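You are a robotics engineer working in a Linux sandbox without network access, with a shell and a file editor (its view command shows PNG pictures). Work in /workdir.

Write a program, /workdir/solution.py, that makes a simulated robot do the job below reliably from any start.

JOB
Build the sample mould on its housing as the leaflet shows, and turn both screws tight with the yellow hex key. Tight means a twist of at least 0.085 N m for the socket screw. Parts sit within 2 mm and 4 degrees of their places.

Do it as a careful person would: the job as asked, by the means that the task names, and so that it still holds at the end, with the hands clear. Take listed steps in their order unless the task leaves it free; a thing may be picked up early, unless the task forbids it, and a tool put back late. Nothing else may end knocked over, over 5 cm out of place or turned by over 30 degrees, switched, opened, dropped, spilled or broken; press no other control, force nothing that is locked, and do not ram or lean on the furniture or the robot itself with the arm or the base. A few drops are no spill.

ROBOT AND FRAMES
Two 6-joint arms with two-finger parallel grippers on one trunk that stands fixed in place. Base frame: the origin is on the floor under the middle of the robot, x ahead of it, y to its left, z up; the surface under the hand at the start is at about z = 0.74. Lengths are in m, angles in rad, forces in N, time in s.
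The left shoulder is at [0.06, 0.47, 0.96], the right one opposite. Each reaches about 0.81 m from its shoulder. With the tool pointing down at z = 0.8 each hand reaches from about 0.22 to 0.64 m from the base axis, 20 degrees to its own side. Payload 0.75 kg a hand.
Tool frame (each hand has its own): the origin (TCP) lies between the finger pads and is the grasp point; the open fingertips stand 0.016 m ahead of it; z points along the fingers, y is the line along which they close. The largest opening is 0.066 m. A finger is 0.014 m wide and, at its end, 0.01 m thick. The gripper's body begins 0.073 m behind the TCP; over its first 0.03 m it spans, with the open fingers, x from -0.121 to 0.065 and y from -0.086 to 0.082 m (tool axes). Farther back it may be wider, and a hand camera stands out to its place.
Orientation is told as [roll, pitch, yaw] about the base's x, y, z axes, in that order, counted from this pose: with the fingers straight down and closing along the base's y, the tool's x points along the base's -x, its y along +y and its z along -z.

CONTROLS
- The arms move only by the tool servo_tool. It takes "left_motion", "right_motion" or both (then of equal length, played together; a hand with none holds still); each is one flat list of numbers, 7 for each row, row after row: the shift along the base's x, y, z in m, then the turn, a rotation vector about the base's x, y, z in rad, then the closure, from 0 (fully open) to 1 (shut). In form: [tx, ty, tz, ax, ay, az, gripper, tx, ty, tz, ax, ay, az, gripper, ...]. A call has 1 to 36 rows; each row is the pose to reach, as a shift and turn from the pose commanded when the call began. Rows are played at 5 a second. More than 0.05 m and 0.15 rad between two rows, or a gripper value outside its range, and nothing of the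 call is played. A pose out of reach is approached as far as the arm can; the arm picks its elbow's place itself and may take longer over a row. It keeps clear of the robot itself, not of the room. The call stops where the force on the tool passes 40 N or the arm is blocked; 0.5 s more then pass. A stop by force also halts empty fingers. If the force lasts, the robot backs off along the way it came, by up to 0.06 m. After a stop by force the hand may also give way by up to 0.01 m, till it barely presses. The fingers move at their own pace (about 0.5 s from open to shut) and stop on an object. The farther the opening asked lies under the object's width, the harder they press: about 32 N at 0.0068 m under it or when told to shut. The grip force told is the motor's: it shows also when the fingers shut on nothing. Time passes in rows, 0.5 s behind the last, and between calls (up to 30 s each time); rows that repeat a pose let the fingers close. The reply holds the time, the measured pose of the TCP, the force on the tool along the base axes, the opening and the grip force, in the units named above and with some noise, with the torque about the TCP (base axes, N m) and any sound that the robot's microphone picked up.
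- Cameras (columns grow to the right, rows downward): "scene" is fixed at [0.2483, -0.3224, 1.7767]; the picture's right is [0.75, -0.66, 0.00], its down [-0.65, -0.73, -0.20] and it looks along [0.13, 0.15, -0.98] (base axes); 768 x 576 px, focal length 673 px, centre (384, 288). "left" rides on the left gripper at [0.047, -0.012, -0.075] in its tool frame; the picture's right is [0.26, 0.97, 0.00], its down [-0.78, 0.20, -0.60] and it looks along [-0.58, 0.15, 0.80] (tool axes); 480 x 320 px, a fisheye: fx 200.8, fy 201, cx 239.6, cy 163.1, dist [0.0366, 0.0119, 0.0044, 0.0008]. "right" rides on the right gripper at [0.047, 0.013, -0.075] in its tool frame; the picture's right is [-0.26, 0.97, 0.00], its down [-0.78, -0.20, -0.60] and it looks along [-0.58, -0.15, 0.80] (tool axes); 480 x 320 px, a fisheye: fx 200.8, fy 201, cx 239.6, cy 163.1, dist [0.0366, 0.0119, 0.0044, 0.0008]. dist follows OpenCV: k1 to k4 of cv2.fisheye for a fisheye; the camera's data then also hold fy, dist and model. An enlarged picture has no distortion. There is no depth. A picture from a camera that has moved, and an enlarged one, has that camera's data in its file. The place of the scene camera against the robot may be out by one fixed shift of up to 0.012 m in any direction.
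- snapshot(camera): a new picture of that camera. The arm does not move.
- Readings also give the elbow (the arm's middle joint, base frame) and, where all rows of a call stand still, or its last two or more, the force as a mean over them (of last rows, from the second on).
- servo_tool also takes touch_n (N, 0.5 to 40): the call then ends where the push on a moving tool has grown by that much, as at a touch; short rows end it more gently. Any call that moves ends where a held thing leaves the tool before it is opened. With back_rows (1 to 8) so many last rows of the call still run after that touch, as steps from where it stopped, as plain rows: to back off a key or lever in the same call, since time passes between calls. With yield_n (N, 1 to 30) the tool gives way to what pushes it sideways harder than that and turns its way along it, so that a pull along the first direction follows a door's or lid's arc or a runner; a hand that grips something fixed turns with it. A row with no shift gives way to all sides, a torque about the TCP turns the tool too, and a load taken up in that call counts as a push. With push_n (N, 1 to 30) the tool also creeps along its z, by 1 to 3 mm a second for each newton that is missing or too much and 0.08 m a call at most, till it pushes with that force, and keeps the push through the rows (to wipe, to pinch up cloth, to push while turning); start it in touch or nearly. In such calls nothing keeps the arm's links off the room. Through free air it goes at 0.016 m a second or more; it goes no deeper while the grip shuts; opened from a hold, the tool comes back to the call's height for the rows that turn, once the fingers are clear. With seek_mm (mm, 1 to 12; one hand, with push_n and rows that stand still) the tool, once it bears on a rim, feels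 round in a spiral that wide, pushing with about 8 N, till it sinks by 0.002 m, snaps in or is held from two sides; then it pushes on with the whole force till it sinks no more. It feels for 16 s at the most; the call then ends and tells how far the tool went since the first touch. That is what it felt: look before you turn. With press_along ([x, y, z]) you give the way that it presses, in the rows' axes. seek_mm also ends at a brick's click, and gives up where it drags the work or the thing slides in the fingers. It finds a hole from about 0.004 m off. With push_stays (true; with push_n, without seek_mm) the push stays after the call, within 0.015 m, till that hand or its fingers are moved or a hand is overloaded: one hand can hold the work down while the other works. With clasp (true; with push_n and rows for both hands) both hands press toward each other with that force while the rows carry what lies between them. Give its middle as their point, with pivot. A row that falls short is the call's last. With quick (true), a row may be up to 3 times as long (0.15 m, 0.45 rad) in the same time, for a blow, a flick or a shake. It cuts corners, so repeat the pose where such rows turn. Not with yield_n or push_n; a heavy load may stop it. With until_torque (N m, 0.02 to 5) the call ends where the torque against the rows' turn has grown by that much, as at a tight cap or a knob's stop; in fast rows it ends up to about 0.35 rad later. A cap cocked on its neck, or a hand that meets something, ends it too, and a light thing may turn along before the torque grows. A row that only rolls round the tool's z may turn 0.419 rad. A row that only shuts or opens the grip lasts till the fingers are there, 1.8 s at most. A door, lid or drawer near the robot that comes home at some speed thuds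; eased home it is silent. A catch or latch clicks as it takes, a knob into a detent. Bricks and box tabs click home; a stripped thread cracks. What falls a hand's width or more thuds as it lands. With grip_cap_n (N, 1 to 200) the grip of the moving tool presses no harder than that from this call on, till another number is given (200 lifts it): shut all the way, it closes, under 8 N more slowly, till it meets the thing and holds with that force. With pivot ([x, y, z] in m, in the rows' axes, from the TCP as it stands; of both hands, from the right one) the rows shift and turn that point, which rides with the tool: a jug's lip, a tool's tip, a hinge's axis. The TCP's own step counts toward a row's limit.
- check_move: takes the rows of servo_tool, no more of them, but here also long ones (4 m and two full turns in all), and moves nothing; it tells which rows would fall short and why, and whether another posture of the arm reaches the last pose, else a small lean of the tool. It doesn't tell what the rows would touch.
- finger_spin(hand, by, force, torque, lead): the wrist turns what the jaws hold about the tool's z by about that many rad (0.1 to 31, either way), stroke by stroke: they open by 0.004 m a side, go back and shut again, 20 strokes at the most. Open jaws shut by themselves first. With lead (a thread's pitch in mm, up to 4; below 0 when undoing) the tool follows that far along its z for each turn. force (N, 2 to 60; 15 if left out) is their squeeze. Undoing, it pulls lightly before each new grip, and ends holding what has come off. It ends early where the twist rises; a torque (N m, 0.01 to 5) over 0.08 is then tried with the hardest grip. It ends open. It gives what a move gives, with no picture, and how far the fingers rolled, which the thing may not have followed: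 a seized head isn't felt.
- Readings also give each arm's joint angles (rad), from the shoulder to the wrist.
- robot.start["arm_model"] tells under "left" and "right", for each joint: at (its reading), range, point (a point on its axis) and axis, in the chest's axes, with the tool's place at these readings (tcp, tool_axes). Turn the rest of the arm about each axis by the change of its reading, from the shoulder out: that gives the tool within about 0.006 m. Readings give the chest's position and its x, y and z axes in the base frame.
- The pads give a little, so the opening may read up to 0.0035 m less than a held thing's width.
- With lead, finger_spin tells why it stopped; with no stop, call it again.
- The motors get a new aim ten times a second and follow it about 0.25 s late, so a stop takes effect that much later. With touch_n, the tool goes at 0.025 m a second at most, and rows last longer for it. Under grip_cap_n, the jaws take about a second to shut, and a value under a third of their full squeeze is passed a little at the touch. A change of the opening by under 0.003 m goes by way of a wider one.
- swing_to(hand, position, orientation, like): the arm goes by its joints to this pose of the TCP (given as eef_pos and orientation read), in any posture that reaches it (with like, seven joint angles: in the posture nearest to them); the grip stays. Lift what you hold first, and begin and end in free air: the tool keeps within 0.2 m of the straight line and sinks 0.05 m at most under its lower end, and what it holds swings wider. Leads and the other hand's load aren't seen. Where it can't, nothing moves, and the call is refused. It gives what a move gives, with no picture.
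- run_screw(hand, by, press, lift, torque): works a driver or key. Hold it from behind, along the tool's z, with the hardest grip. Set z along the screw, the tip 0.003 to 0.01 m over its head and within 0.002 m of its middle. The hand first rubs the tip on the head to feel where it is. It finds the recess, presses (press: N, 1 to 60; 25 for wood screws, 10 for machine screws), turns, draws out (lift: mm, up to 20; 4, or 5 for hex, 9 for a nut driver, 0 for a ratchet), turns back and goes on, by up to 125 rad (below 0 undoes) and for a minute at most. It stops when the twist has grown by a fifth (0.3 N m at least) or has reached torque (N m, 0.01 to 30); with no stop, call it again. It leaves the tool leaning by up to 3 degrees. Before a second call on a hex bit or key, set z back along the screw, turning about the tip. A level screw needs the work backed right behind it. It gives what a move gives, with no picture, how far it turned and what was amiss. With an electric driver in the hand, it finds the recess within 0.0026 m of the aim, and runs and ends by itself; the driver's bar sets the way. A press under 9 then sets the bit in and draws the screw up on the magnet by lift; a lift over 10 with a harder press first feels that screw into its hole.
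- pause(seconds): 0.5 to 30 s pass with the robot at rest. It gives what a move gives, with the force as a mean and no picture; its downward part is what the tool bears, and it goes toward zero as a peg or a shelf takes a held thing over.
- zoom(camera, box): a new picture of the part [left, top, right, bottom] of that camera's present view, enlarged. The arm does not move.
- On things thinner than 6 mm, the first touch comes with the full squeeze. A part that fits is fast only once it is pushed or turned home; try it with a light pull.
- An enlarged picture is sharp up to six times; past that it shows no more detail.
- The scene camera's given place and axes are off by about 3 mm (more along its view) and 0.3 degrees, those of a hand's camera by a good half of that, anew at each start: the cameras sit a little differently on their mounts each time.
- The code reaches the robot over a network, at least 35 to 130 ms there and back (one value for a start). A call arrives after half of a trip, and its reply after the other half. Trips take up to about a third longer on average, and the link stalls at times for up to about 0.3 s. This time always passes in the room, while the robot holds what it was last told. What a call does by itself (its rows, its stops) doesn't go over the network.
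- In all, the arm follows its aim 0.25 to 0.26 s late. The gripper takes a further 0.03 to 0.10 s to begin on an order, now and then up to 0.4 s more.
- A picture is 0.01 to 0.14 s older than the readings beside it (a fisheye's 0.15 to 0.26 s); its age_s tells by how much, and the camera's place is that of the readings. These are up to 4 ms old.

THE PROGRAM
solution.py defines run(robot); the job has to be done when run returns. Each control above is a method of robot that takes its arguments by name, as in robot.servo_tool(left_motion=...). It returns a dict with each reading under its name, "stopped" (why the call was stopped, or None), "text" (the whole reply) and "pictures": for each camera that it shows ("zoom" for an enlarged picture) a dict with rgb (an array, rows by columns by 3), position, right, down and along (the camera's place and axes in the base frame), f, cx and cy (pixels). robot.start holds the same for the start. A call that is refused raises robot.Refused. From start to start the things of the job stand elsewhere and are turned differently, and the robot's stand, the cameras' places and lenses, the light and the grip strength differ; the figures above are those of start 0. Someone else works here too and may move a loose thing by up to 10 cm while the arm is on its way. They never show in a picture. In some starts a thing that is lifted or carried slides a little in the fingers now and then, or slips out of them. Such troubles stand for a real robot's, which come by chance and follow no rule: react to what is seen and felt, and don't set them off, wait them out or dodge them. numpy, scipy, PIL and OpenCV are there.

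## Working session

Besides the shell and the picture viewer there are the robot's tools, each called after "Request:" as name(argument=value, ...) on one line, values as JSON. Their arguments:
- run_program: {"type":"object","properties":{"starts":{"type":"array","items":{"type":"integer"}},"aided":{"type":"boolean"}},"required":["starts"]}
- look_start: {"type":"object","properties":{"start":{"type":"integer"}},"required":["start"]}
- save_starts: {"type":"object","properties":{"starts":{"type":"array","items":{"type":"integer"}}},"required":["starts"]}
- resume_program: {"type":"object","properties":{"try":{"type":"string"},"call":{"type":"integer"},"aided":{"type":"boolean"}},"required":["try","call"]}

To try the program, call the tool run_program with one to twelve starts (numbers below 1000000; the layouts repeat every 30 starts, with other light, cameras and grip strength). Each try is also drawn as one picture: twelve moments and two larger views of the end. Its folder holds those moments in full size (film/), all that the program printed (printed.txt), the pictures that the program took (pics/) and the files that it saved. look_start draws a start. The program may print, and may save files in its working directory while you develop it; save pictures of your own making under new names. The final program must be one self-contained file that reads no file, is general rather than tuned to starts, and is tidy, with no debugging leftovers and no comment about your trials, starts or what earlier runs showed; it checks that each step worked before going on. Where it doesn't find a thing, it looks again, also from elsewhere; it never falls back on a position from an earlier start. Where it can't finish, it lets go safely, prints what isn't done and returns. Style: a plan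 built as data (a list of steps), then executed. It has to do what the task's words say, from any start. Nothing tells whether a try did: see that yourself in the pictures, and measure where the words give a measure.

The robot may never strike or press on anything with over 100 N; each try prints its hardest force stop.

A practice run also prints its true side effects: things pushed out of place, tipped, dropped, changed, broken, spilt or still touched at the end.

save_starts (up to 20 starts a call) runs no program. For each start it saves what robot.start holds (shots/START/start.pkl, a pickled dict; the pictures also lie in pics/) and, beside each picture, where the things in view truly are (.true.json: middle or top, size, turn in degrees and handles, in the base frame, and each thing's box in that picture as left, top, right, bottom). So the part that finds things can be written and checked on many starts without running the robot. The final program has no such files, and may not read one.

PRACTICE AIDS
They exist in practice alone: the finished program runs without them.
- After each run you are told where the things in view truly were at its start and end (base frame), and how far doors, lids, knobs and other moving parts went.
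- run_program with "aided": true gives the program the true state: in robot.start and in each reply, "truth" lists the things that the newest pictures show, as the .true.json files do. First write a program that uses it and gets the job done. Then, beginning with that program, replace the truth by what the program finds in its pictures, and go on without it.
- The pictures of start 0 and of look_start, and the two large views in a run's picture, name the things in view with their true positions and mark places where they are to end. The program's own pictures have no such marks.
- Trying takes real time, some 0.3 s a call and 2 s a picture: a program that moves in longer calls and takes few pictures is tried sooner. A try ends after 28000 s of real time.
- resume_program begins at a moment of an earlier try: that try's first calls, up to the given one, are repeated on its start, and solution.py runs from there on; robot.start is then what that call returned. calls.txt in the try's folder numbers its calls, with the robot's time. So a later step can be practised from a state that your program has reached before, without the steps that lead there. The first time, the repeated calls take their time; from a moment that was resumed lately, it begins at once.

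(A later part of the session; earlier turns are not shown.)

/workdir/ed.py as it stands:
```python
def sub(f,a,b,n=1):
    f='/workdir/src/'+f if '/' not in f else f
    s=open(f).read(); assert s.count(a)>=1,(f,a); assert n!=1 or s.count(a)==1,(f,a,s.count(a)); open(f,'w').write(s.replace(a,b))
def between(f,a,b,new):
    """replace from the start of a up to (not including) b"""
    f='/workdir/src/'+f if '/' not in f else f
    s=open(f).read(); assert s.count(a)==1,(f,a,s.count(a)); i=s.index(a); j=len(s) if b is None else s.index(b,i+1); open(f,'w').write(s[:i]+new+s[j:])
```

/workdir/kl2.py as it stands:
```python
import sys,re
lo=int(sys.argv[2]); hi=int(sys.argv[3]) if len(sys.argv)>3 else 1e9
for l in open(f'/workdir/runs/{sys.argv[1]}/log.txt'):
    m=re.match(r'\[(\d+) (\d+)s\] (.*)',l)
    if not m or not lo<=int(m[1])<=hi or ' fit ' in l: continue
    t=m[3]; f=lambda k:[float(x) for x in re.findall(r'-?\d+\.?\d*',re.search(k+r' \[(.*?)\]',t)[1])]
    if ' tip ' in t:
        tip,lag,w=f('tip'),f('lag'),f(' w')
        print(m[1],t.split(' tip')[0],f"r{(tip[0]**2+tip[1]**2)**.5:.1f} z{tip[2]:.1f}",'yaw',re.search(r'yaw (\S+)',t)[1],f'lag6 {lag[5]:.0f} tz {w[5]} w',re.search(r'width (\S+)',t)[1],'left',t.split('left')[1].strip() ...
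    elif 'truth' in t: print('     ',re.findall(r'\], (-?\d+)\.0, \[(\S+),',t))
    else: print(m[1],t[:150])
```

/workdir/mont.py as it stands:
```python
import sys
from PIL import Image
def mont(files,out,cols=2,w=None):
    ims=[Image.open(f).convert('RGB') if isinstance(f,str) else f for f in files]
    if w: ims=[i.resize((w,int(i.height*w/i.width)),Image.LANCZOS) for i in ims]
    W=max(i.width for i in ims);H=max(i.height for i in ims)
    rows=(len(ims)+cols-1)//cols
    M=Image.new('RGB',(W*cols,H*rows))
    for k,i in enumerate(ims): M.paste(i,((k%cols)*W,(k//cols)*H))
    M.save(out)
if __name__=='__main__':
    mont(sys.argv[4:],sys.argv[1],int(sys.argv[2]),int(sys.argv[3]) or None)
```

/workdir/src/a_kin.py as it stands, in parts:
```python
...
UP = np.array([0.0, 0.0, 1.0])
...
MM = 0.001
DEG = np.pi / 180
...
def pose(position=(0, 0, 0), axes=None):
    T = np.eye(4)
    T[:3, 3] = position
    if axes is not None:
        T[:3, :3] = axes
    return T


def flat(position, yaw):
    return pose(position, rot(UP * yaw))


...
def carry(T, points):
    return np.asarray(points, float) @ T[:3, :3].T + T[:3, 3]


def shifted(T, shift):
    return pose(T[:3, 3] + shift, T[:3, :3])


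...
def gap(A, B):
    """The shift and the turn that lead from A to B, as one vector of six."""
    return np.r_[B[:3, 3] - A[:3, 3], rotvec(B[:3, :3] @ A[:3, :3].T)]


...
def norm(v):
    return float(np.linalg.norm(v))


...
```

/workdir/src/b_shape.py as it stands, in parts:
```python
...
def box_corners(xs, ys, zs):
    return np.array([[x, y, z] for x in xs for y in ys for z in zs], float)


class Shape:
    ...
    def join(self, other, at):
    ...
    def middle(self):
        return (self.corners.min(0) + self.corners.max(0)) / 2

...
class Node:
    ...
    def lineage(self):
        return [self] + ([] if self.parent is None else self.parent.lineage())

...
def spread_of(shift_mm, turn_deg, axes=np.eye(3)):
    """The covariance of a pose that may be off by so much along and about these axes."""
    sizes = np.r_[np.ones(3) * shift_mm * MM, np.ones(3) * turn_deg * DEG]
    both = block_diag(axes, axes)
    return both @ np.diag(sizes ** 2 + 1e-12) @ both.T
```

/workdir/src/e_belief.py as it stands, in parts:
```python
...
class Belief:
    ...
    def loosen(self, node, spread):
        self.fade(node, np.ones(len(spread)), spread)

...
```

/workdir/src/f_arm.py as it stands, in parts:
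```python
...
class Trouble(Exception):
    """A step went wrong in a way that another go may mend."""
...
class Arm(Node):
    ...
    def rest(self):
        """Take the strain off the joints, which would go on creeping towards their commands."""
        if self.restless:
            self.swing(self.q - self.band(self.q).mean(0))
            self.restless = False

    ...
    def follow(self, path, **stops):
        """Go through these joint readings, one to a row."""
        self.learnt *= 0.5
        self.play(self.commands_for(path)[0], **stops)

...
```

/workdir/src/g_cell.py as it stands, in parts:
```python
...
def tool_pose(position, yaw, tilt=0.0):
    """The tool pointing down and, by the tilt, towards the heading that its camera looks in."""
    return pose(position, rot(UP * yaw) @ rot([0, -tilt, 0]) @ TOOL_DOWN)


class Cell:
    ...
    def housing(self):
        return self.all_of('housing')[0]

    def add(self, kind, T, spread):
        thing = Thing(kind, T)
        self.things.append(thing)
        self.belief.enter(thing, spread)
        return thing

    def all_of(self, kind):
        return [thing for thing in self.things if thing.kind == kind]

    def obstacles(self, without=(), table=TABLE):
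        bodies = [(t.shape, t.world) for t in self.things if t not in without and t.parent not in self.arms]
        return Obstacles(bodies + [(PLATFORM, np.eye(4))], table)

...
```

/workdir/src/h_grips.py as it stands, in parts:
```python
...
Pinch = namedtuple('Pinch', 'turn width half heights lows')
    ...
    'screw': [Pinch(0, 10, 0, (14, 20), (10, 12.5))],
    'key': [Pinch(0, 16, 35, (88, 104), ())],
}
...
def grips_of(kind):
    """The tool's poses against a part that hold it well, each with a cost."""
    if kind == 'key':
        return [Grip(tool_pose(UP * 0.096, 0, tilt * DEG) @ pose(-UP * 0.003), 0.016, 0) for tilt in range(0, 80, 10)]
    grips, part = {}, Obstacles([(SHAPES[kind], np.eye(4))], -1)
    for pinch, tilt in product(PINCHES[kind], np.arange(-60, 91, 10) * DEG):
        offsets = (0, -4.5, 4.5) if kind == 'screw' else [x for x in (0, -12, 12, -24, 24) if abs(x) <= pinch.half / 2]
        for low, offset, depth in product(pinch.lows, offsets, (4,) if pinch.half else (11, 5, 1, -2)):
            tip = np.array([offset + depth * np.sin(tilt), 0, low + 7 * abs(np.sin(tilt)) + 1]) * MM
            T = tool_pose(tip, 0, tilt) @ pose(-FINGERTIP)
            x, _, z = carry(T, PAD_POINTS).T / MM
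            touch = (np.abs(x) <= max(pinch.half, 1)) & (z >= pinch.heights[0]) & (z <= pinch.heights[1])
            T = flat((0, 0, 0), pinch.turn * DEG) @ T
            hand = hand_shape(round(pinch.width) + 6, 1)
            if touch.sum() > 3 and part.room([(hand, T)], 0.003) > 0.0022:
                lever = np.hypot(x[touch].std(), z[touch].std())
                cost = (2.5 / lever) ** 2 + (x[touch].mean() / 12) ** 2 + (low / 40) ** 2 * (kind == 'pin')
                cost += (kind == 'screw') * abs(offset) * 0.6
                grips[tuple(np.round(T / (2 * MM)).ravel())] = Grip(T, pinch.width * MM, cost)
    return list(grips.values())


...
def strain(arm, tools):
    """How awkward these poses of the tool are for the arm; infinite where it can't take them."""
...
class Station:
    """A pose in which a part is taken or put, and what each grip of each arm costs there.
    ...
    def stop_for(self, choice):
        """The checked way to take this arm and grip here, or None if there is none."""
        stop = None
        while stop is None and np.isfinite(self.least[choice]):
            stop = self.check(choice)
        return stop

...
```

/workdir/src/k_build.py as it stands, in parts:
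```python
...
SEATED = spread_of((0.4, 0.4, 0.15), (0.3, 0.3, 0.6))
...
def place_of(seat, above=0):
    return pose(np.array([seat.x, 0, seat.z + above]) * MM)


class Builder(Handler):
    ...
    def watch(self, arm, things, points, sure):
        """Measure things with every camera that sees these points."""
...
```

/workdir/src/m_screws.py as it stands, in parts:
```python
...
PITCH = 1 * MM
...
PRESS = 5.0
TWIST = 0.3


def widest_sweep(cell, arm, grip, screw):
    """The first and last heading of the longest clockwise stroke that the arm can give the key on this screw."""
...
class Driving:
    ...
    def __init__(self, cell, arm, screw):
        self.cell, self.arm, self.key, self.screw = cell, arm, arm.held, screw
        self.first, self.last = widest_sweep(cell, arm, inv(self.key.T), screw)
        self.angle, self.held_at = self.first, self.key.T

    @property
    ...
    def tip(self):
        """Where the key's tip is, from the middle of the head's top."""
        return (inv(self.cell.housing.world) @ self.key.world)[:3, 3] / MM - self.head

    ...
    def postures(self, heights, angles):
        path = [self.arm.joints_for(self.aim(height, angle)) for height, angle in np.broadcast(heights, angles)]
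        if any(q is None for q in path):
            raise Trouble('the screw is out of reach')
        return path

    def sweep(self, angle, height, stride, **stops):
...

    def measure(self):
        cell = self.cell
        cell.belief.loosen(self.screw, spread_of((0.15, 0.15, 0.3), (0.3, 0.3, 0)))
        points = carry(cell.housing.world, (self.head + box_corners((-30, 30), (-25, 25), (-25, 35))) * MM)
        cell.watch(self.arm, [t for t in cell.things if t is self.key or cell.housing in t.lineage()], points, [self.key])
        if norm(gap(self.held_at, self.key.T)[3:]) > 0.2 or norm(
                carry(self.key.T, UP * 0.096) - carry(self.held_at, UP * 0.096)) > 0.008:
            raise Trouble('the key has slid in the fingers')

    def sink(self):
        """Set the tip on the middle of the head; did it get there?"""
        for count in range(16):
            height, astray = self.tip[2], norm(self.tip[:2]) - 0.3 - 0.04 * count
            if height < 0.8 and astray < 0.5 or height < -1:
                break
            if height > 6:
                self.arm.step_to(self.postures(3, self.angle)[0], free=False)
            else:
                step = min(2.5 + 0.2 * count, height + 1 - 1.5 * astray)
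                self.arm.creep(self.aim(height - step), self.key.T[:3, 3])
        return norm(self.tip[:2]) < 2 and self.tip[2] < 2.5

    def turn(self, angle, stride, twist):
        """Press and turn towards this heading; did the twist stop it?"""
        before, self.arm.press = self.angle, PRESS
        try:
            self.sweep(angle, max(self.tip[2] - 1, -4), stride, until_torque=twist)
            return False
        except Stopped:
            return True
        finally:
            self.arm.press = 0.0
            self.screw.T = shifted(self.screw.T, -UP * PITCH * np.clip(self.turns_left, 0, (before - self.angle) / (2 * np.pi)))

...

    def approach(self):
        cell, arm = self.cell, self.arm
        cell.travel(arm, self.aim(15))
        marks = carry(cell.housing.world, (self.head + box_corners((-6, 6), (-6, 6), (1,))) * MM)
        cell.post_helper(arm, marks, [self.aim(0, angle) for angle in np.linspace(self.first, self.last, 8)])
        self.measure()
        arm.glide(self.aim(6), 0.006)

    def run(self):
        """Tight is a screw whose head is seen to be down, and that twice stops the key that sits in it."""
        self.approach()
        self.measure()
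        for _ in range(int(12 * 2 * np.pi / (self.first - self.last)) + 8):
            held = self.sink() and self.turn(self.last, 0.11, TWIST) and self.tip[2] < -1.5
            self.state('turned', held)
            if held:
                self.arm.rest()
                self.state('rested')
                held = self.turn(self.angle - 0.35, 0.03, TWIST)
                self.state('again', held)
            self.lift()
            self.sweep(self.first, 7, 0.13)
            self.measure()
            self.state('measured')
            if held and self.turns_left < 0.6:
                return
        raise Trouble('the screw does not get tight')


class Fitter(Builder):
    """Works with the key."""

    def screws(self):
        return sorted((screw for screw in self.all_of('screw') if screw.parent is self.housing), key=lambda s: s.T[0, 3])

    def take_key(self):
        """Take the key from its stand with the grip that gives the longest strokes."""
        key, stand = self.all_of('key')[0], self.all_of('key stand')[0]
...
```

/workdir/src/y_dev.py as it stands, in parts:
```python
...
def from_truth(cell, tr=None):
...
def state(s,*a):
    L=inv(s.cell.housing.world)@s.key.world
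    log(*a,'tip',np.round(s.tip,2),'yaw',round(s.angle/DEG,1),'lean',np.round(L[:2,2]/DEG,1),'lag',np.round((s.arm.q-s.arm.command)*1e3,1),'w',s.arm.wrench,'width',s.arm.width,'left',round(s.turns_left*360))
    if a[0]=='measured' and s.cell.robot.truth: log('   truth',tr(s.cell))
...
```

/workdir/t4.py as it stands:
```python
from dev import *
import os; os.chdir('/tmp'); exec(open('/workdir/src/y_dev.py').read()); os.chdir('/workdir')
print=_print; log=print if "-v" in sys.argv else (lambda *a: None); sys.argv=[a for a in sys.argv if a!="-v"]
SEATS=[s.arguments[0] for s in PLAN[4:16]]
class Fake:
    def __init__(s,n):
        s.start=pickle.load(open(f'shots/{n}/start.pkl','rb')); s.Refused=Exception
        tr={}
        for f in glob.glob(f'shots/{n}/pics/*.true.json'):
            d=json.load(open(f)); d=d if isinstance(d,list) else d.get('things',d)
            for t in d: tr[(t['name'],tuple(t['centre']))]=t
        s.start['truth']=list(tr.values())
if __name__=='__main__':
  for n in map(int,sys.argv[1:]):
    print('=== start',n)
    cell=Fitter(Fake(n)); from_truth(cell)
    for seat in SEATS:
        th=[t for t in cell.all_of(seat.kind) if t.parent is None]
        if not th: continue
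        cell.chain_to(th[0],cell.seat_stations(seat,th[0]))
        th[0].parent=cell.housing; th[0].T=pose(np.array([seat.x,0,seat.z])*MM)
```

```bash
cd /workdir && cat e18.py e17.py | head -120; cat dev.py | head -30
```

```text
def run(robot):
    cell=Fitter(Spy(robot)); L,R=cell.arms
    cell.park(R); cell.park(L)
    r=cell.robot.snapshot(camera='scene'); whole=View(r['pictures']['scene'],cell.scene)
    out=dict(whole=r['pictures']['scene'],truth=r['truth'],tiles=[],q=[L.q,R.q],start={k:v for k,v in robot.start.items()})
    for u in range(0,768,192):
        for v in range(0,576,144):
            P=whole.on_plane([(u+a,v+b) for a in range(0,193,24) for b in range(0,145,24)],TABLE)
            if ((P[:,0]>.18)&(P[:,0]<.85)&(P[:,1]>-.75)&(P[:,1]<.55)).any():
                out['tiles'].append(((u,v),cell.robot.zoom(camera='scene',box=[u,v,u+192,v+144])['pictures']['zoom']))
    pickle.dump(out,open('scan.pkl','wb'))
def run(robot):
    cell=Fitter(Spy(robot))
    try:
        L,R=cell.arms
        from_truth(cell)
        cell.park(R); cell.park(L); cell.robot.snapshot(camera='scene'); cell.things.clear(); from_truth(cell,cell.robot.truth)
        cell.calibrate(L); cell.park(L); cell.calibrate(R)
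        checkpoint(cell,'0')
        for k,seat in enumerate(SEATS[6:]):
            log('#####',seat.kind)
            try: cell.mount(seat)
            except Trouble as e:
                if 'not where' not in str(e) or L.held or R.held: raise
                log('TROUBLE',e); refind(cell,seat.kind); cell.mount(seat)
            checkpoint(cell,str(k+1))
        cell.tighten(0); checkpoint(cell,'t'); cell.return_key()
        cell.park(R); cell.park(L)
    except Trouble as e:
        log('TROUBLE',e); print('TROUBLE',e)
    dump()
import pickle, sys, json, time, glob
ARGV=list(sys.argv)
from PIL import Image
from mont import mont
for _f in sorted(glob.glob('/workdir/src/[a-w]_*.py')): exec(compile(open(_f).read(),_f,'exec'))
np.set_printoptions(precision=4,suppress=True,linewidth=170)
def overlay(view,things,blockers=(),scale=2,crop=None):
    im=cv2.resize(view.rgb.astype(np.uint8),None,fx=scale,fy=scale,interpolation=cv2.INTER_CUBIC)
    for t in things:
        tr=Trace(view,t,list(things)+list(blockers),[],3)
        for p in tr.pixels: cv2.circle(im,tuple(np.round(((p+0.5)*scale-0.5)*16).astype(int).tolist()),12,(255,0,255),-1,cv2.LINE_AA,4)
    return Image.fromarray(im)
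def mmdeg(g): return np.round(np.r_[g[:3]/MM,g[3:]/DEG],2)
def plot(series,w=700,h=170,title=''):
    im=np.full((h,w,3),255,np.uint8); cols=[(0,0,220),(220,0,0),(0,150,0),(200,130,0),(150,0,150),(0,150,150)]
    lo=min(np.nanmin(s) for s in series); hi=max(np.nanmax(s) for s in series); hi=max(hi,lo+1e-6)
    st=10**np.floor(np.log10((hi-lo)/2)); st*=1 if (hi-lo)/st<8 else 2 if (hi-lo)/st<15 else 5
    Y=lambda v:(h-6-(v-lo)/(hi-lo)*(h-12))
    for g in np.arange(np.ceil(lo/st)*st,hi,st):
        cv2.line(im,(0,int(Y(g))),(w,int(Y(g))),(215,215,215)); cv2.putText(im,f'{g:g}'[:6],(0,int(Y(g))),0,.35,(0,0,0))
    for s,c in zip(series,cols):
        P=np.c_[30+np.arange(len(s))*(w-35)/max(1,len(s)-1),Y(np.asarray(s,float))]
        cv2.polylines(im,[(P*16).astype(np.int32)],False,c,1,cv2.LINE_AA,4)
    cv2.putText(im,title,(40,12),0,.45,(0,0,0)); return Image.fromarray(im)
def log(*a):
    if '-v' in ARGV: print(*a)
```

```bash
cd /workdir && python3 kl2.py 029_start41 1150 1400 | tail -50; grep -n -i "screw\|turn" runs/029_start41/printed.txt | head -20
```

```text
1182 turned False r3.1 z-3.4 yaw -484.8 lag6 1 tz 0.1 w 0.0154 left 805
1189 measured r1.1 z2.9 yaw -340.1 lag6 -1 tz 0.17 w 0.0154 left 796
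1192 turned False r1.8 z-3.9 yaw -484.8 lag6 4 tz 0.13 w 0.0154 left 652
1201 measured r1.9 z1.6 yaw -340.1 lag6 2 tz 0.17 w 0.0154 left 657
1204 turned False r2.3 z-7.1 yaw -485.0 lag6 -11 tz 0.17 w 0.0154 left 512
1215 measured r1.9 z-2.9 yaw -340.3 lag6 3 tz 0.15 w 0.0154 left 494
1216 turned False r1.8 z-4.4 yaw -484.9 lag6 -4 tz 0.12 w 0.0152 left 349
1223 measured r0.6 z-2.4 yaw -340.4 lag6 -3 tz 0.15 w 0.0152 left 354
1224 turned False r1.1 z-4.2 yaw -485.2 lag6 1 tz 0.09 w 0.0152 left 209
1231 SLID key [ 3.09  0.6  -1.37 -0.53  0.62 -0.09] 0.6736251048874609 0.7458138978210737
1231 PRINT Trouble at "tighten the first screw": the key has slid in the fingers
1238   room 0.0
1246   room 0.0
1246   lower 45.7 [ 1.51 -0.11  0.01 -0.04 -0.56 -0.03] [ 3.8 -1.3 -3.2] 0
1247   lower 45.8 [ 0.84  0.06  0.    0.05 -0.31 -0.09] [-7.5  2.2  0.7] 0
1248   lower 45.8 [ 0.57  0.05  0.    0.05 -0.27 -0.17] [-5.6  1.5  1.5] 1
1249   lower 44.2 [ 0.45  0.41  0.   -0.09 -0.2  -0.38] [-11.    4.1   1.1] 0
1250   lower 43.1 [-0.85  0.15 -0.   -0.12  0.01 -0.31] [-8.   3.4  2.8] 0
1251   lower 41.5 [-0.95  0.23 -0.   -0.07  0.01 -0.37] [-2.4  1.3  3.4] 0
1252   lower 32.8 [-0.58  0.24 -0.    0.12  0.32 -0.23] [ 2.3 -0.4  4.1] 0
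1253   lower 24.6 [-0.    0.16 -0.   -0.13 -0.07  0.11] [ 2.6 -0.3  4.2] 0
1254   lower 16.0 [ 0.01  0.04 -0.   -0.01 -0.1   0.34] [ 2.9 -2.1  3.6] 0
1255   lower 7.6 [ 0.02 -0.31  0.   -0.07 -0.01  0.35] [ 2.8 -2.4  4. ] 0
1256   lower 7.4 [-0.45  0.17 -0.    0.02  0.2   0.03] [-8.   3.8  0.9] 1
1257   lower 5.8 [-0.24  0.03 -0.   -0.11  0.19  0.03] [-11.2   4.3   2. ] 0
1258   lower 5.3 [-0.79 -0.21 -0.   -0.23  0.27  0.1 ] [-6.6  3.9  4. ] 0
1259   lower 4.3 [-0.94 -0.4  -0.   -0.23  0.19  0.14] [-3.3  1.5  3.3] 0
1260   lower 3.6 [-1.06 -0.21 -0.   -0.18  0.19  0.19] [0.6 0.1 5.5] 0
1262 grip right 32.0 -> 32.2 [ 0.11 -0.1   0.3   0.01 -0.08 -0.08]
1311 grip right 7.0 -> 15.3 [ 0.4  -0.29  0.72 -0.16 -0.19 -0.15]
1336 turned False r1.6 z-1.2 yaw -300.1 lag6 -7 tz 0.11 w 0.0153 left 108
1343 measured r2.0 z7.0 yaw -185.1 lag6 -2 tz 0.13 w 0.0153 left 168
1350 turned False r1.1 z-3.9 yaw -300.2 lag6 2 tz 0.14 w 0.0153 left 53
1357 measured r1.0 z7.5 yaw -185.0 lag6 -4 tz 0.14 w 0.0152 left 70
1363 STOPPED servo_tool stopped in row 11 (right hand): the torque grew by the amount asked; the commanded pose is now the measured one
1363 turned True r0.9 z-3.4 yaw -243.5 lag6 0 tz -0.02 w 0.0153 left 12
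1364 rested r0.9 z-3.5 yaw -243.5 lag6 -4 tz 0.09 w 0.0153 left 12
1365 again False r0.6 z-3.5 yaw -262.3 lag6 -25 tz 0.83 w 0.0155 left 0
1373 PRINT Trouble at "tighten the first screw": the key does not come out of the screw
1381   room 0.0
1392   room 0.0
1392   lower 48.4 [ 0.17 -2.67  0.01 -1.33 -0.06  0.06] [-2.3 -0.6 -1.4] 0
1393   lower 48.2 [ 0.44 -1.05  0.   -1.21 -0.09  0.26] [-10.4  -1.7   0.8] 0
1394   lower 47.5 [ 0.53 -0.55  0.   -1.21 -0.14  0.29] [-7.  -1.9  1.7] 0
1395   lower 47.0 [ 0.32 -0.35  0.   -1.21 -0.14  0.41] [-5.3 -1.4  2.7] 0
1396   lower 46.3 [ 0.04 -0.16  0.   -1.33 -0.15  0.4 ] [-7.  -0.8  4.2] 0
1397   lower 46.1 [-0.41  0.37 -0.   -1.09 -0.22  0.7 ] [-5.5 -0.6  4.9] 1
1398   lower 46.0 [-1.98  1.4  -0.01 -0.68 -0.34  0.69] [-11.8  -2.3   7.7] 2
1399   lower 45.9 [-1.68  1.34 -0.01 -0.28 -0.41  0.35] [-4.9 -1.4 10.1] 3
1400   lower 45.6 [-2.39  1.58 -0.01  0.24 -0.48 -0.09] [-7.  -0.8 11.9] 4
2:Trouble at "tighten the first screw": the key has slid in the fingers
3:Trouble at "tighten the first screw": the key does not come out of the screw
4:Trouble at "tighten the first screw": the key is not seen where it should be
5:Trouble at "tighten the first screw": the key is not seen where it should be
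6:Trouble at "tighten the first screw": the key is not seen where it should be
7:Not done: tighten the first screw; tighten the second screw; put the key back; take the hands away
```

```bash
cd /workdir && for r in 38 39 41; do echo == $r; grep " fit " runs/029_start$r/log.txt | grep "key:" | grep "cavity" | grep -o "^\[[0-9]*\|cavity :[0-9.]*/[0-9]*\|bush:[0-9.]*/[0-9]*" | paste -s | sed 's/\t\[/\n[/g' | awk 'NR%6==1' | head -22 | cut -c1-60 | paste - - ; done; grep "^\[13[6-9][0-9]" runs/029_start41/log.txt | cut -c1-260
```

```text
== 38
[594	cavity :0.44/22	bush:0.58/43	[1088	cavity :0.81/593	bush:0.67/352
[1226	cavity :0.82/576	bush:0.67/350	[1365	cavity :0.83/530	bush:0.68/346
[1582	cavity :0.78/539	bush:0.59/381	[1719	cavity :0.78/536	bush:0.60/374
[1859	cavity :0.80/513	bush:0.60/369	[2075	cavity :0.80/583	bush:0.63/390
[2200	cavity :0.82/575	bush:0.62/386	[2346	cavity :0.80/529	bush:0.65/385
[2489	cavity :0.82/490	bush:0.63/389	[2702	cavity :0.83/597	bush:0.61/473
[2836	cavity :0.83/593	bush:0.65/495	[2971	cavity :0.84/577	bush:0.64/492
[3107	cavity :0.83/574	bush:0.64/484	[3322	cavity :0.83/580	bush:0.66/385
[3456	cavity :0.83/581	bush:0.64/383	[3591	cavity :0.83/562	bush:0.64/384
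[3729	cavity :0.82/518	bush:0.65/388	
== 39
[1010	cavity :0.82/1000	bush:0.64/759	
== 41
[26	cavity :0.86/115	[1111	cavity :0.89/888	bush:0.70/770
[1170	cavity :0.85/917	bush:0.67/777	[1231	cavity :0.79/925	bush:0.66/797
[1616	cavity :0.12/660	bush:0.19/503	
[1363 1728s] STOPPED servo_tool stopped in row 11 (right hand): the torque grew by the amount asked; the commanded pose is now the measured one
[1363 1728s] turned True tip [-0.53  0.72 -3.43] yaw -243.5 lean [0.8 0.2] lag [0. 0. 0. 0. 0. 0.] w [ 1.3   0.5   2.6  -0.24  0.2  -0.02] width 0.0153 left 12
[1364 1729s] rested tip [-0.38  0.82 -3.45] yaw -243.5 lean [0.7 0.1] lag [-0.8 26.6  8.1  5.3  1.5 -4.3] w [-1.2  -0.4  -1.5   0.1  -0.15  0.09] width 0.0153 left 12
[1365 1734s] again False tip [-0.56 -0.12 -3.54] yaw -262.3 lean [0.8 0.3] lag [ -1.4  -6.   13.2  -1.9 -12.4 -24.7] w [ -9.7  -11.     3.4    0.34   0.11   0.83] width 0.0155 left 0
[1373 1742s] PRINT Trouble at "tighten the first screw": the key does not come out of the screw
[1381 1750s] fit ['1380_r', '1381_l'] Q=0.63 cpu=0.2 key:0.63/186 | key[-12.4, -0.3, -3.0, -0.1, 6.6, -0.1]
[1381 1750s] fit ['1380_r', '1381_l'] Q=0.61 cpu=0.2 key:0.61/174 | key[-12.3, -0.4, -2.7, -0.0, 9.4, -0.3]
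[1381 1750s] fit ['1380_r', '1381_l'] Q=0.71 cpu=0.1 key sta:0.85/59 key:0.64/180 | key[-12.4, -0.3, -3.0, -0.1, 6.6, -0.1] right[-0.3, 0.2, -0.6, 0.0, -0.1, 0.0]
[1381 1750s]   room 0.0
[1392 1758s] fit ['1391_r', '1392_l'] Q=0.58 cpu=0.1 key:0.58/190 | key[2.3, -0.3, -0.2, -0.2, -1.0, -0.3]
[1392 1758s] fit ['1391_r', '1392_l'] Q=0.58 cpu=0.1 key:0.58/183 | key[2.8, -0.6, 0.4, -0.2, 1.4, -0.5]
[1392 1758s] fit ['1391_r', '1392_l'] Q=0.68 cpu=0.1 key sta:0.87/82 key:0.58/187 | key[2.3, -0.3, -0.2, -0.2, -1.1, -0.3]
[1392 1758s]   room 0.0
[1392 1758s]   lower 48.4 [ 0.17 -2.67  0.01 -1.33 -0.06  0.06] [-2.3 -0.6 -1.4] 0
[1393 1760s]   lower 48.2 [ 0.44 -1.05  0.   -1.21 -0.09  0.26] [-10.4  -1.7   0.8] 0
[1394 1761s]   lower 47.5 [ 0.53 -0.55  0.   -1.21 -0.14  0.29] [-7.  -1.9  1.7] 0
[1395 1761s]   lower 47.0 [ 0.32 -0.35  0.   -1.21 -0.14  0.41] [-5.3 -1.4  2.7] 0
[1396 1762s]   lower 46.3 [ 0.04 -0.16  0.   -1.33 -0.15  0.4 ] [-7.  -0.8  4.2] 0
[1397 1763s]   lower 46.1 [-0.41  0.37 -0.   -1.09 -0.22  0.7 ] [-5.5 -0.6  4.9] 1
[1398 1764s]   lower 46.0 [-1.98  1.4  -0.01 -0.68 -0.34  0.69] [-11.8  -2.3   7.7] 2
[1399 1765s]   lower 45.9 [-1.68  1.34 -0.01 -0.28 -0.41  0.35] [-4.9 -1.4 10.1] 3
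```

```bash
cd /workdir && cat t7.py | head -50; for r in runs/02[4-7]*; do echo $r $(grep -c "truth" $r/log.txt 2>/dev/null); done
```

```text
from t4 import *
for n in map(int,sys.argv[1:]):
    cell=Fitter(Fake(n)); from_truth(cell); out=[]
    if n==16: cell.things=[t for t in cell.things if t.kind!='pin']
    for seat in SEATS:
        th=[t for t in cell.all_of(seat.kind) if t.parent is None]
        if not th: continue
        t0=time.process_time()
        c=cell.chain_to(th[0],cell.seat_stations(seat,th[0])); pre=''
        if not c and 'plate' in seat.kind:
            h,end=cell.best_shove(th[0])
            if h:
                pre=f'shove '; th[0].T=end; c=cell.chain_to(th[0],cell.seat_stations(seat,th[0]))
        out.append(seat.kind[:3]+':'+pre+('NONE' if not c else ''.join(h.arm.side[0] for h in c)+('S' if c[0].take.station.slide.any() else '')+f'{np.arccos(-c[-1].give.tool[2,2])/DEG:.0f}/{c[0].cost:.0f}'+'^'*int(((c[-1].give.station.T[2,3]-TABLE)/MM-seat.z+1)/8)))
        th[0].parent=cell.housing; th[0].T=place_of(seat)
    print(n,np.round(cell.housing.middle[:2],2),' '.join(out),flush=True)
runs/024_start3 8
runs/025_start3 32
runs/026_start10 0
runs/026_start13 0
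runs/026_start14 0
runs/026_start2 0
runs/027_start132 0
runs/027_start134 0
runs/027_start163 0
runs/027_start195 0
runs/027_start226 0
runs/027_start258 0
runs/027_start30 0
runs/027_start34 0
runs/027_start67 0
runs/027_start92 0
runs/027_start98 0
```

```bash
cd /workdir && cat > t12.py <<'E'
from t4 import *
for n in map(int,sys.argv[1:]):
    cell=Fitter(Fake(n)); from_truth(cell)
    cell.things=[t for t in cell.things if t.fixed or t.kind=='key']
    for seat in SEATS:
        cell.add(seat.kind,place_of(seat),SEATED).parent=cell.housing
    key=cell.all_of('key')[0]
    source = Station(cell.arms, 'key', key.world, cell.obstacles([key], 0), 0.056, (16, 8)); out=[]
    for choice in range(len(source.least)):
        arm, grip = cell.arms[choice // len(source.grips)], source.grips[choice % len(source.grips)]
        if source.stop_for(choice):
            out.append(f"{arm.side[0]}{choice%len(source.grips)*10}:"+'/'.join(f"{np.ptp(widest_sweep(cell, arm, grip.T, s))/DEG:.0f}" for s in cell.screws())+f"({source.least[choice]:.0f})")
    print(n,np.round(cell.housing.middle[:2],2),' '.join(out),flush=True)
E
OMP_NUM_THREADS=1 python3 t12.py 0 1 2 3 4 6 7 8 13 14 17
```

```text
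0 [ 0.55 -0.15] r0:0/0(0) r10:0/105(0) r20:105/140(0) r30:130/150(0) r40:140/155(0) r50:150/80(1) r60:65/70(1) r70:75/75(1)
1 [ 0.5 -0.1] r0:0/0(0) r10:75/145(0) r20:120/160(0) r30:135/165(0) r40:145/165(0) r50:155/85(1) r60:70/75(1) r70:75/80(1)
2 [0.45 0.1 ] r0:0/0(0) r10:0/0(0) r20:0/0(0) r30:0/0(0) r40:0/70(0) r50:60/80(1) r60:40/40(1) r70:35/45(1)
3 [ 0.5 -0.2] r0:335/330(0) r10:285/330(0) r20:225/260(0) r30:205/230(0) r40:195/210(0) r50:80/90(1) r60:80/85(1) r70:85/95(1)
4 [ 0.5  -0.05] r0:0/0(0) r10:0/0(0) r20:60/105(0) r30:100/125(0) r40:115/135(0) r50:130/145(1) r60:60/65(1) r70:65/70(1)
6 [ 0.55 -0.1 ] r0:0/0(0) r10:0/0(0) r20:45/90(0) r30:90/120(0) r40:110/130(0) r50:120/145(1) r60:55/65(1) r70:65/70(1)
7 [ 0.5  -0.25] r0:335/330(0) r10:330/330(0) r20:270/320(0) r30:235/250(0) r40:220/230(0) r50:90/95(1) r60:90/90(1) r70:95/100(1)
8 [ 0.45 -0.2 ] r0:335/335(0) r10:330/335(0) r20:315/335(0) r30:255/280(0) r40:230/245(0) r50:95/100(1) r60:90/100(1) r70:95/100(1)
13 [ 0.5  -0.15] r0:335/330(0) r10:175/250(0) r20:175/210(0) r30:175/200(0) r40:175/190(0) r50:80/80(1) r60:75/85(1) r70:80/85(1)
14 [ 0.6 -0.1] r0:0/0(0) r10:0/0(0) r20:0/0(0) r30:30/75(0) r40:80/95(0) r50:90/105(1) r60:45/50(1) r70:50/60(1)
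17 [ 0.55 -0.2 ] r0:0/315(0) r10:130/185(0) r20:150/180(0) r30:160/175(0) r40:160/175(0) r50:80/85(1) r60:75/80(1) r70:80/80(1)
```

```bash
cd /workdir && cat > t13.py <<'E'
from t4 import *
for n in map(int,sys.argv[1:]):
    cell=Fitter(Fake(n)); from_truth(cell)
    cell.things=[t for t in cell.things if t.fixed or t.kind=='key']
    for seat in SEATS:
        cell.add(seat.kind,place_of(seat),SEATED).parent=cell.housing
    arm=cell.arms[1]
    for screw in cell.screws():
      head = carry(screw.T, UP * 0.02); print(carry(cell.housing.world,head))
      for tilt in range(35,66,5):
        grip=tool_pose(UP * 0.096, 0, tilt * DEG) @ pose(-UP * 0.003)
        H=np.arange(0,360,5)*DEG
        tools = np.array([[cell.housing.world @ flat(head + UP * lift, -angle) @ grip for angle in H] for lift in (-0.008, 0.008)])
        c=strain(arm,tools).max(0); k=np.flatnonzero(np.isfinite(c)); q=arm.chain.postures(tools[0])
        print(tilt,' '.join(f"{H[i]/DEG:.0f}:{c[i]:.0f}" for i in k))
E
OMP_NUM_THREADS=1 python3 t13.py 2
```

```text
[0.45  0.118 0.866]
35 
40 
45 190:6 195:5 200:4 205:4 210:4 215:4 220:4 225:4 230:5 235:5
50 185:5 190:4 195:3 200:3 205:3 210:3 215:3 220:3 225:3 230:3 235:4 240:4 245:6
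55 180:5 185:4 190:3 195:3 200:3 205:3 210:4 215:4 220:4 225:3 230:3 235:3 240:3 245:4 250:6
60 175:5 180:4 185:3 190:2 195:3 200:4 205:5 210:6 215:7 220:6 225:4 230:3 235:2 240:2 245:3 250:4 255:6
65 170:6 175:4 180:3 185:2 190:2 195:3 200:5 205:7 225:6 230:4 235:3 240:2 245:3 250:4 255:5
[0.45  0.082 0.866]
35 195:5 200:4 205:4 210:4 215:4 220:4 225:4 230:4 235:5
40 180:6 185:4 190:4 195:3 200:3 205:3 210:2 215:2 220:2 225:3 230:3 235:3 240:4 245:4 250:5
45 175:5 180:4 185:3 190:3 195:2 200:2 205:2 210:1 215:1 220:1 225:2 230:2 235:2 240:2 245:3 250:4 255:5
50 170:5 175:4 180:3 185:2 190:2 195:1 200:1 205:2 210:2 215:2 220:2 225:2 230:2 235:1 240:2 245:2 250:3 255:4 260:5
55 165:6 170:4 175:3 180:2 185:2 190:1 195:2 200:2 205:4 210:5 215:5 220:5 225:4 230:3 235:2 240:1 245:2 250:2 255:3 260:4 265:6
60 165:5 170:3 175:2 180:2 185:1 190:1 195:2 200:4 205:6 225:6 230:4 235:2 240:1 245:1 250:2 255:2 260:3 265:5
65 165:5 170:3 175:2 180:1 185:1 190:1 195:3 200:4 205:7 225:7 230:4 235:3 240:2 245:1 250:1 255:2 260:3 265:4 270:7
```

```bash
cd /workdir && cat > /tmp/p1.py <<'E'
from ed import *
sub('h_grips.py',"for tilt in range(0, 80, 10)]","for tilt in range(0, 70, 5)]")
sub('h_grips.py',"'key': [Pinch(0, 16, 35, (88, 104), ())],","'key': [Pinch(0, 16, 35, (84, 104), ())],")
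sub('m_screws.py',"TWIST = 0.3\n","STOP_TWIST = 0.3\nTIGHT_TWIST = 0.2\n")
sub('m_screws.py',"self.angle, self.held_at = self.first, self.key.T\n","self.angle, self.held_at, self.idle = self.first, self.key.T, [0.2]\n")
between('m_screws.py',"    def measure(self):","    def sink(self):",'''    def measure(self):
        cell = self.cell
        cell.belief.loosen(self.screw, spread_of((0.15, 0.15, 0.3), (0.3, 0.3, 0)))
        points = carry(cell.housing.world, (self.head + box_corners((-30, 30), (-25, 25), (-25, 35))) * MM)
        cell.watch(self.arm, [t for t in cell.things if t is self.key or cell.housing in t.lineage()], points,
                   [self.key] + cell.all_of('cavity plate'))
        if norm(gap(self.held_at, self.key.T)[3:]) > 0.2 or norm(
                carry(self.key.T, UP * 0.096) - carry(self.held_at, UP * 0.096)) > 0.008:
            raise Trouble('the key has slid in the fingers')

''')
between('m_screws.py',"    def turn(self, angle","    def approach(self):",'''    def turn(self, angle, stride, **stops):
        """Press and turn towards this heading; did something stop it?"""
        before, self.arm.press = self.angle, PRESS
        try:
            self.sweep(angle, max(self.tip[2] - 1, -4), stride, **stops)
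            return False
        except Stopped:
            return True
        finally:
            self.arm.press = 0.0
            turns = np.clip(self.turns_left, 0, (before - self.angle) / (2 * np.pi))
            self.screw.T = shifted(self.screw.T, -UP * PITCH * turns)

    def stroke(self):
        """Turn the key as far as it goes; return the twist with which the screw then holds against it."""
        if not self.turn(self.last, 0.11, until_torque=STOP_TWIST):
            self.state('turned')
            self.idle.append(self.arm.wrench[5])
            return 0.0
        self.state('stopped')
        if self.tip[2] > -1.5 or self.turns_left > 1:
            return 0.0
        with suppress(Trouble):
            self.turn(self.angle - 0.14, 0.03)
        self.state('pushed', np.median(self.idle))
        return (self.arm.wrench[5] - np.median(self.idle)) * (self.tip[2] < -1.5)

    def lift(self):
        """Turn back into the play of the hex, where the key does not jam, and draw it out."""
        low = self.tip[2]
        for count, back in enumerate((4, 3, -3, 5, -4, 5)):
            self.arm.rest()
            self.angle, high = self.angle + back * DEG, 7 + count
            self.arm.follow(self.postures([low, low, (low + high) / 2, high, high], self.angle))
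            self.state('lifted')
            if self.tip[2] > 4:
                return
        raise Trouble('the key does not come out of the screw')

    def come_free(self):
        """Draw the key out of a screw that is about down, and see that the mould has not come along."""
        for _ in range(2):
            self.lift()
            with suppress(Trouble):
                return self.measure()
            self.arm.follow(self.postures([3, 0, -3, -3], self.angle))
        self.lift()
        self.measure()

''')
between('m_screws.py',"    def run(self):\n        \"\"\"Tight is","class Fitter",'''    def run(self):
        """Tight is a screw whose head is seen to be down, and that holds against the key that sits in it."""
        self.approach()
        misses = 0
        for _ in range(int(12 * 2 * np.pi / (self.first - self.last)) + 8):
            self.measure()
            self.state('measured')
            misses = 0 if self.sink() else misses + 1
            if misses > 3:
                break
            twist = 0.0 if misses else self.stroke()
            if self.turns_left < 0.6 or twist:
                self.come_free()
                self.state('free', twist)
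                if twist > TIGHT_TWIST and self.turns_left < 0.6:
                    return
            else:
                self.lift()
            self.sweep(self.first, 9, 0.13)
        self.lift()
        raise Trouble('the screw does not get tight')


''')
E
python3 /tmp/p1.py && OMP_NUM_THREADS=1 python3 t12.py 2 14 4 | sed 's/r[0-9]*:0\/[0-9]*([0-9]*) //g'
```

```text
2 [0.45 0.1 ] r90:45/80(0) r100:60/80(1) r110:70/100(1) r120:40/40(1) r130:35/45(1)
14 [ 0.6 -0.1] r60:30/75(0) r70:60/80(0) r80:80/95(0) r90:80/100(0) r100:90/105(1) r110:105/55(1) r120:45/50(1) r130:45/50(1)
4 [ 0.5  -0.05] r40:60/105(0) r50:80/115(0) r60:100/125(0) r70:110/135(0) r80:115/135(0) r90:120/140(0) r100:130/145(1) r110:55/65(1) r120:60/65(1) r130:60/70(1)
```

```bash
cd /workdir && grep -h "seek" runs/029_start3[16]/log.txt | grep -v CHECK | grep -i "plate\|insert\|bush" | cut -c1-150 | head -40; grep -n "bush" runs/029_start37/log.txt | grep -v " fit " | cut -c1-330 | head; cat s5.py | head -30
```

```text
[19 12s] seek cavity plate [1.18 1.18 1.18] (array([ 0.418, -0.348,  0.74 ]), 124, 0)
[19 12s] seek retainer plate [1.1 1.1 1.1] (array([0.426, 0.151, 0.74 ]), 39, 0)
[19 12s] seek ejector plate [1.18 1.18 1.18] (array([0.342, 0.308, 0.74 ]), 47, 0)
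[19 12s] seek core plate [1.2 1.2 1.2] (array([0.592, 0.163, 0.74 ]), 119, 0)
[19 12s] seek insert [0.8 0.8 0.8] (array([ 0.38 , -0.135,  0.74 ]), 131, 0)
[19 12s] seek bush [1.02 1.02 0.56] (array([0.467, 0.05 , 0.74 ]), 151, 0)
[104 187s] seek ejector plate [0.13 0.13 0.07] (array([ 0.329, -0.118,  0.74 ]), 76, 0)
[107 202s] seek ejector plate [0. 0. 0.] (array([ 0.329, -0.119,  0.74 ]), 77, 0)
[110 209s] seek ejector plate [ 0.08 -0.05 -0.54] (array([ 0.222, -0.431,  0.74 ]), 125, 0)
[113 212s] seek ejector plate [-0.28 -0.29 -0.29] None
[116 218s] seek ejector plate [-0.28 -0.28 -0.3 ] None
[119 225s] seek ejector plate [ 0.01 -1.   -1.  ] (array([ 0.332, -0.158,  0.74 ]), 176, 0)
[122 230s] seek ejector plate [-0.08 -0.11 -0.12] None
[125 237s] seek ejector plate [-0.13 -0.28 -0.33] None
[128 243s] seek ejector plate [-0.11 -0.11 -0.12] None
[131 249s] seek ejector plate [-1. -1. -1.] None
[135 263s] seek ejector plate [-0.07 -0.11 -1.  ] None
[138 267s] seek ejector plate [-1. -1. -1.] None
[141 272s] seek ejector plate [-0.08 -0.17 -0.18] None
[145 285s] seek ejector plate [-1. -1. -1.] None
[148 292s] seek ejector plate [ 0.09 -0.12 -0.33] (array([ 0.334, -0.126,  0.74 ]), 77, 0)
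[152 310s] seek ejector plate [-0.17 -0.18 -0.19] None
[156 328s] seek ejector plate [-0.19 -0.21 -0.22] None
[159 332s] seek ejector plate [0.19 0.18 0.12] (array([ 0.328, -0.12 ,  0.74 ]), 75, 0)
[163 350s] seek ejector plate [-1. -1. -1.] None
[166 354s] seek ejector plate [-0.12 -0.13 -0.15] None
[169 359s] seek ejector plate [-0.13 -0.19 -0.21] None
[172 365s] seek ejector plate [-0.18 -0.18 -0.21] None
[175 370s] seek ejector plate [-0.17 -0.2  -0.25] None
[193 377s] seek ejector plate [0.12 0.12 0.06] (array([ 0.329, -0.118,  0.74 ]), 76, 0)
[196 391s] seek ejector plate [0.02 0.01 0.01] (array([ 0.328, -0.12 ,  0.74 ]), 77, 0)
[199 398s] seek ejector plate [ 0.08 -0.12 -0.41] (array([ 0.222, -0.431,  0.74 ]), 125, 0)
[202 402s] seek ejector plate [-0.28 -0.29 -0.29] None
[205 408s] seek ejector plate [-0.16 -0.29 -0.29] None
[208 415s] seek ejector plate [-0. -1. -1.] None
[211 420s] seek ejector plate [-0.07 -0.07 -0.15] None
[214 426s] seek ejector plate [-0.37 -1.   -1.  ] None
[217 431s] seek ejector plate [-0.07 -0.08 -0.09] None
[220 437s] seek ejector plate [-1. -1. -1.] None
[224 451s] seek ejector plate [-0.07 -0.09 -0.12] None
13:[19 11s] seek bush [0.57 0.57 0.56] (array([ 0.247, -0.107,  0.753]), 90, 99)
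36:[43 98s] seek bush [0.65 0.54 0.52] (array([ 0.564, -0.214,  0.753]), 89, 88)
39:[46 119s] seek bush [0.56 0.47 0.39] (array([ 0.413, -0.102,  0.745]), 171, 66)
42:[49 137s] seek bush [0.88 0.85 0.84] (array([ 0.474, -0.581,  0.746]), 148, 67)
433:[746 943s] ##### set the sprue bush in cpu=212
434:[746 943s] chain bush cpu=0.2 right G[0.0, -9.0, 29.0] [0.48, -0.58] dir[-0.0, -0.14, -0.99] op66 -> [0.5, -0.25] dir[0.87, -0.0, -0.5] op61
436:[750 953s] PRINT Trouble at "set the sprue bush in": the bush is not where it was
438:[769 966s] seek bush [0.8  0.66 0.65] (array([ 0.253, -0.64 ,  0.753]), -68, 90)
439:[769 966s] chain bush cpu=2.9 right G[-0.0, 11.0, 22.0] [0.25, -0.64] dir[-0.46, -0.2, -0.86] op66 -> [0.26, -0.34] dir[-0.25, 0.43, -0.87] op66 ; right G[0.0, -9.0, 29.0] [0.26, -0.34] dir[-0.25, 0.43, -0.87] op66 -> [0.5, -0.25] dir[0.87, -0.0, -0.5] op61
454:[812 1034s] chain bush cpu=0.1 right G[0.0, -9.0, 29.0] [0.26, -0.34] dir[-0.25, 0.43, -0.87] op66 -> [0.5, -0.25] dir[0.87, -0.0, -0.5] op61
from t4 import *
from s2 import load
class R: Refused=Exception
for s in (98,163,258,34):
    d=load(s); r=R(); r.start=d['start']; c=Fitter(r); print(s,[np.round(T[:3,3],2) for T in c.rest_poses.values()])
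log=print
for arm,q in zip(c.arms,d['q']): arm.q=q; arm.T=arm.true_pose(q)
v=View(d['big'],c.scene,c.screens()+[(PLATFORM,np.eye(4))]); c.seek(v); print(c.missing(),c.scene.T[:3,3]-camera_pose(d['whole'])[:3,3]); c.check_loose(v); print(c.missing())
```

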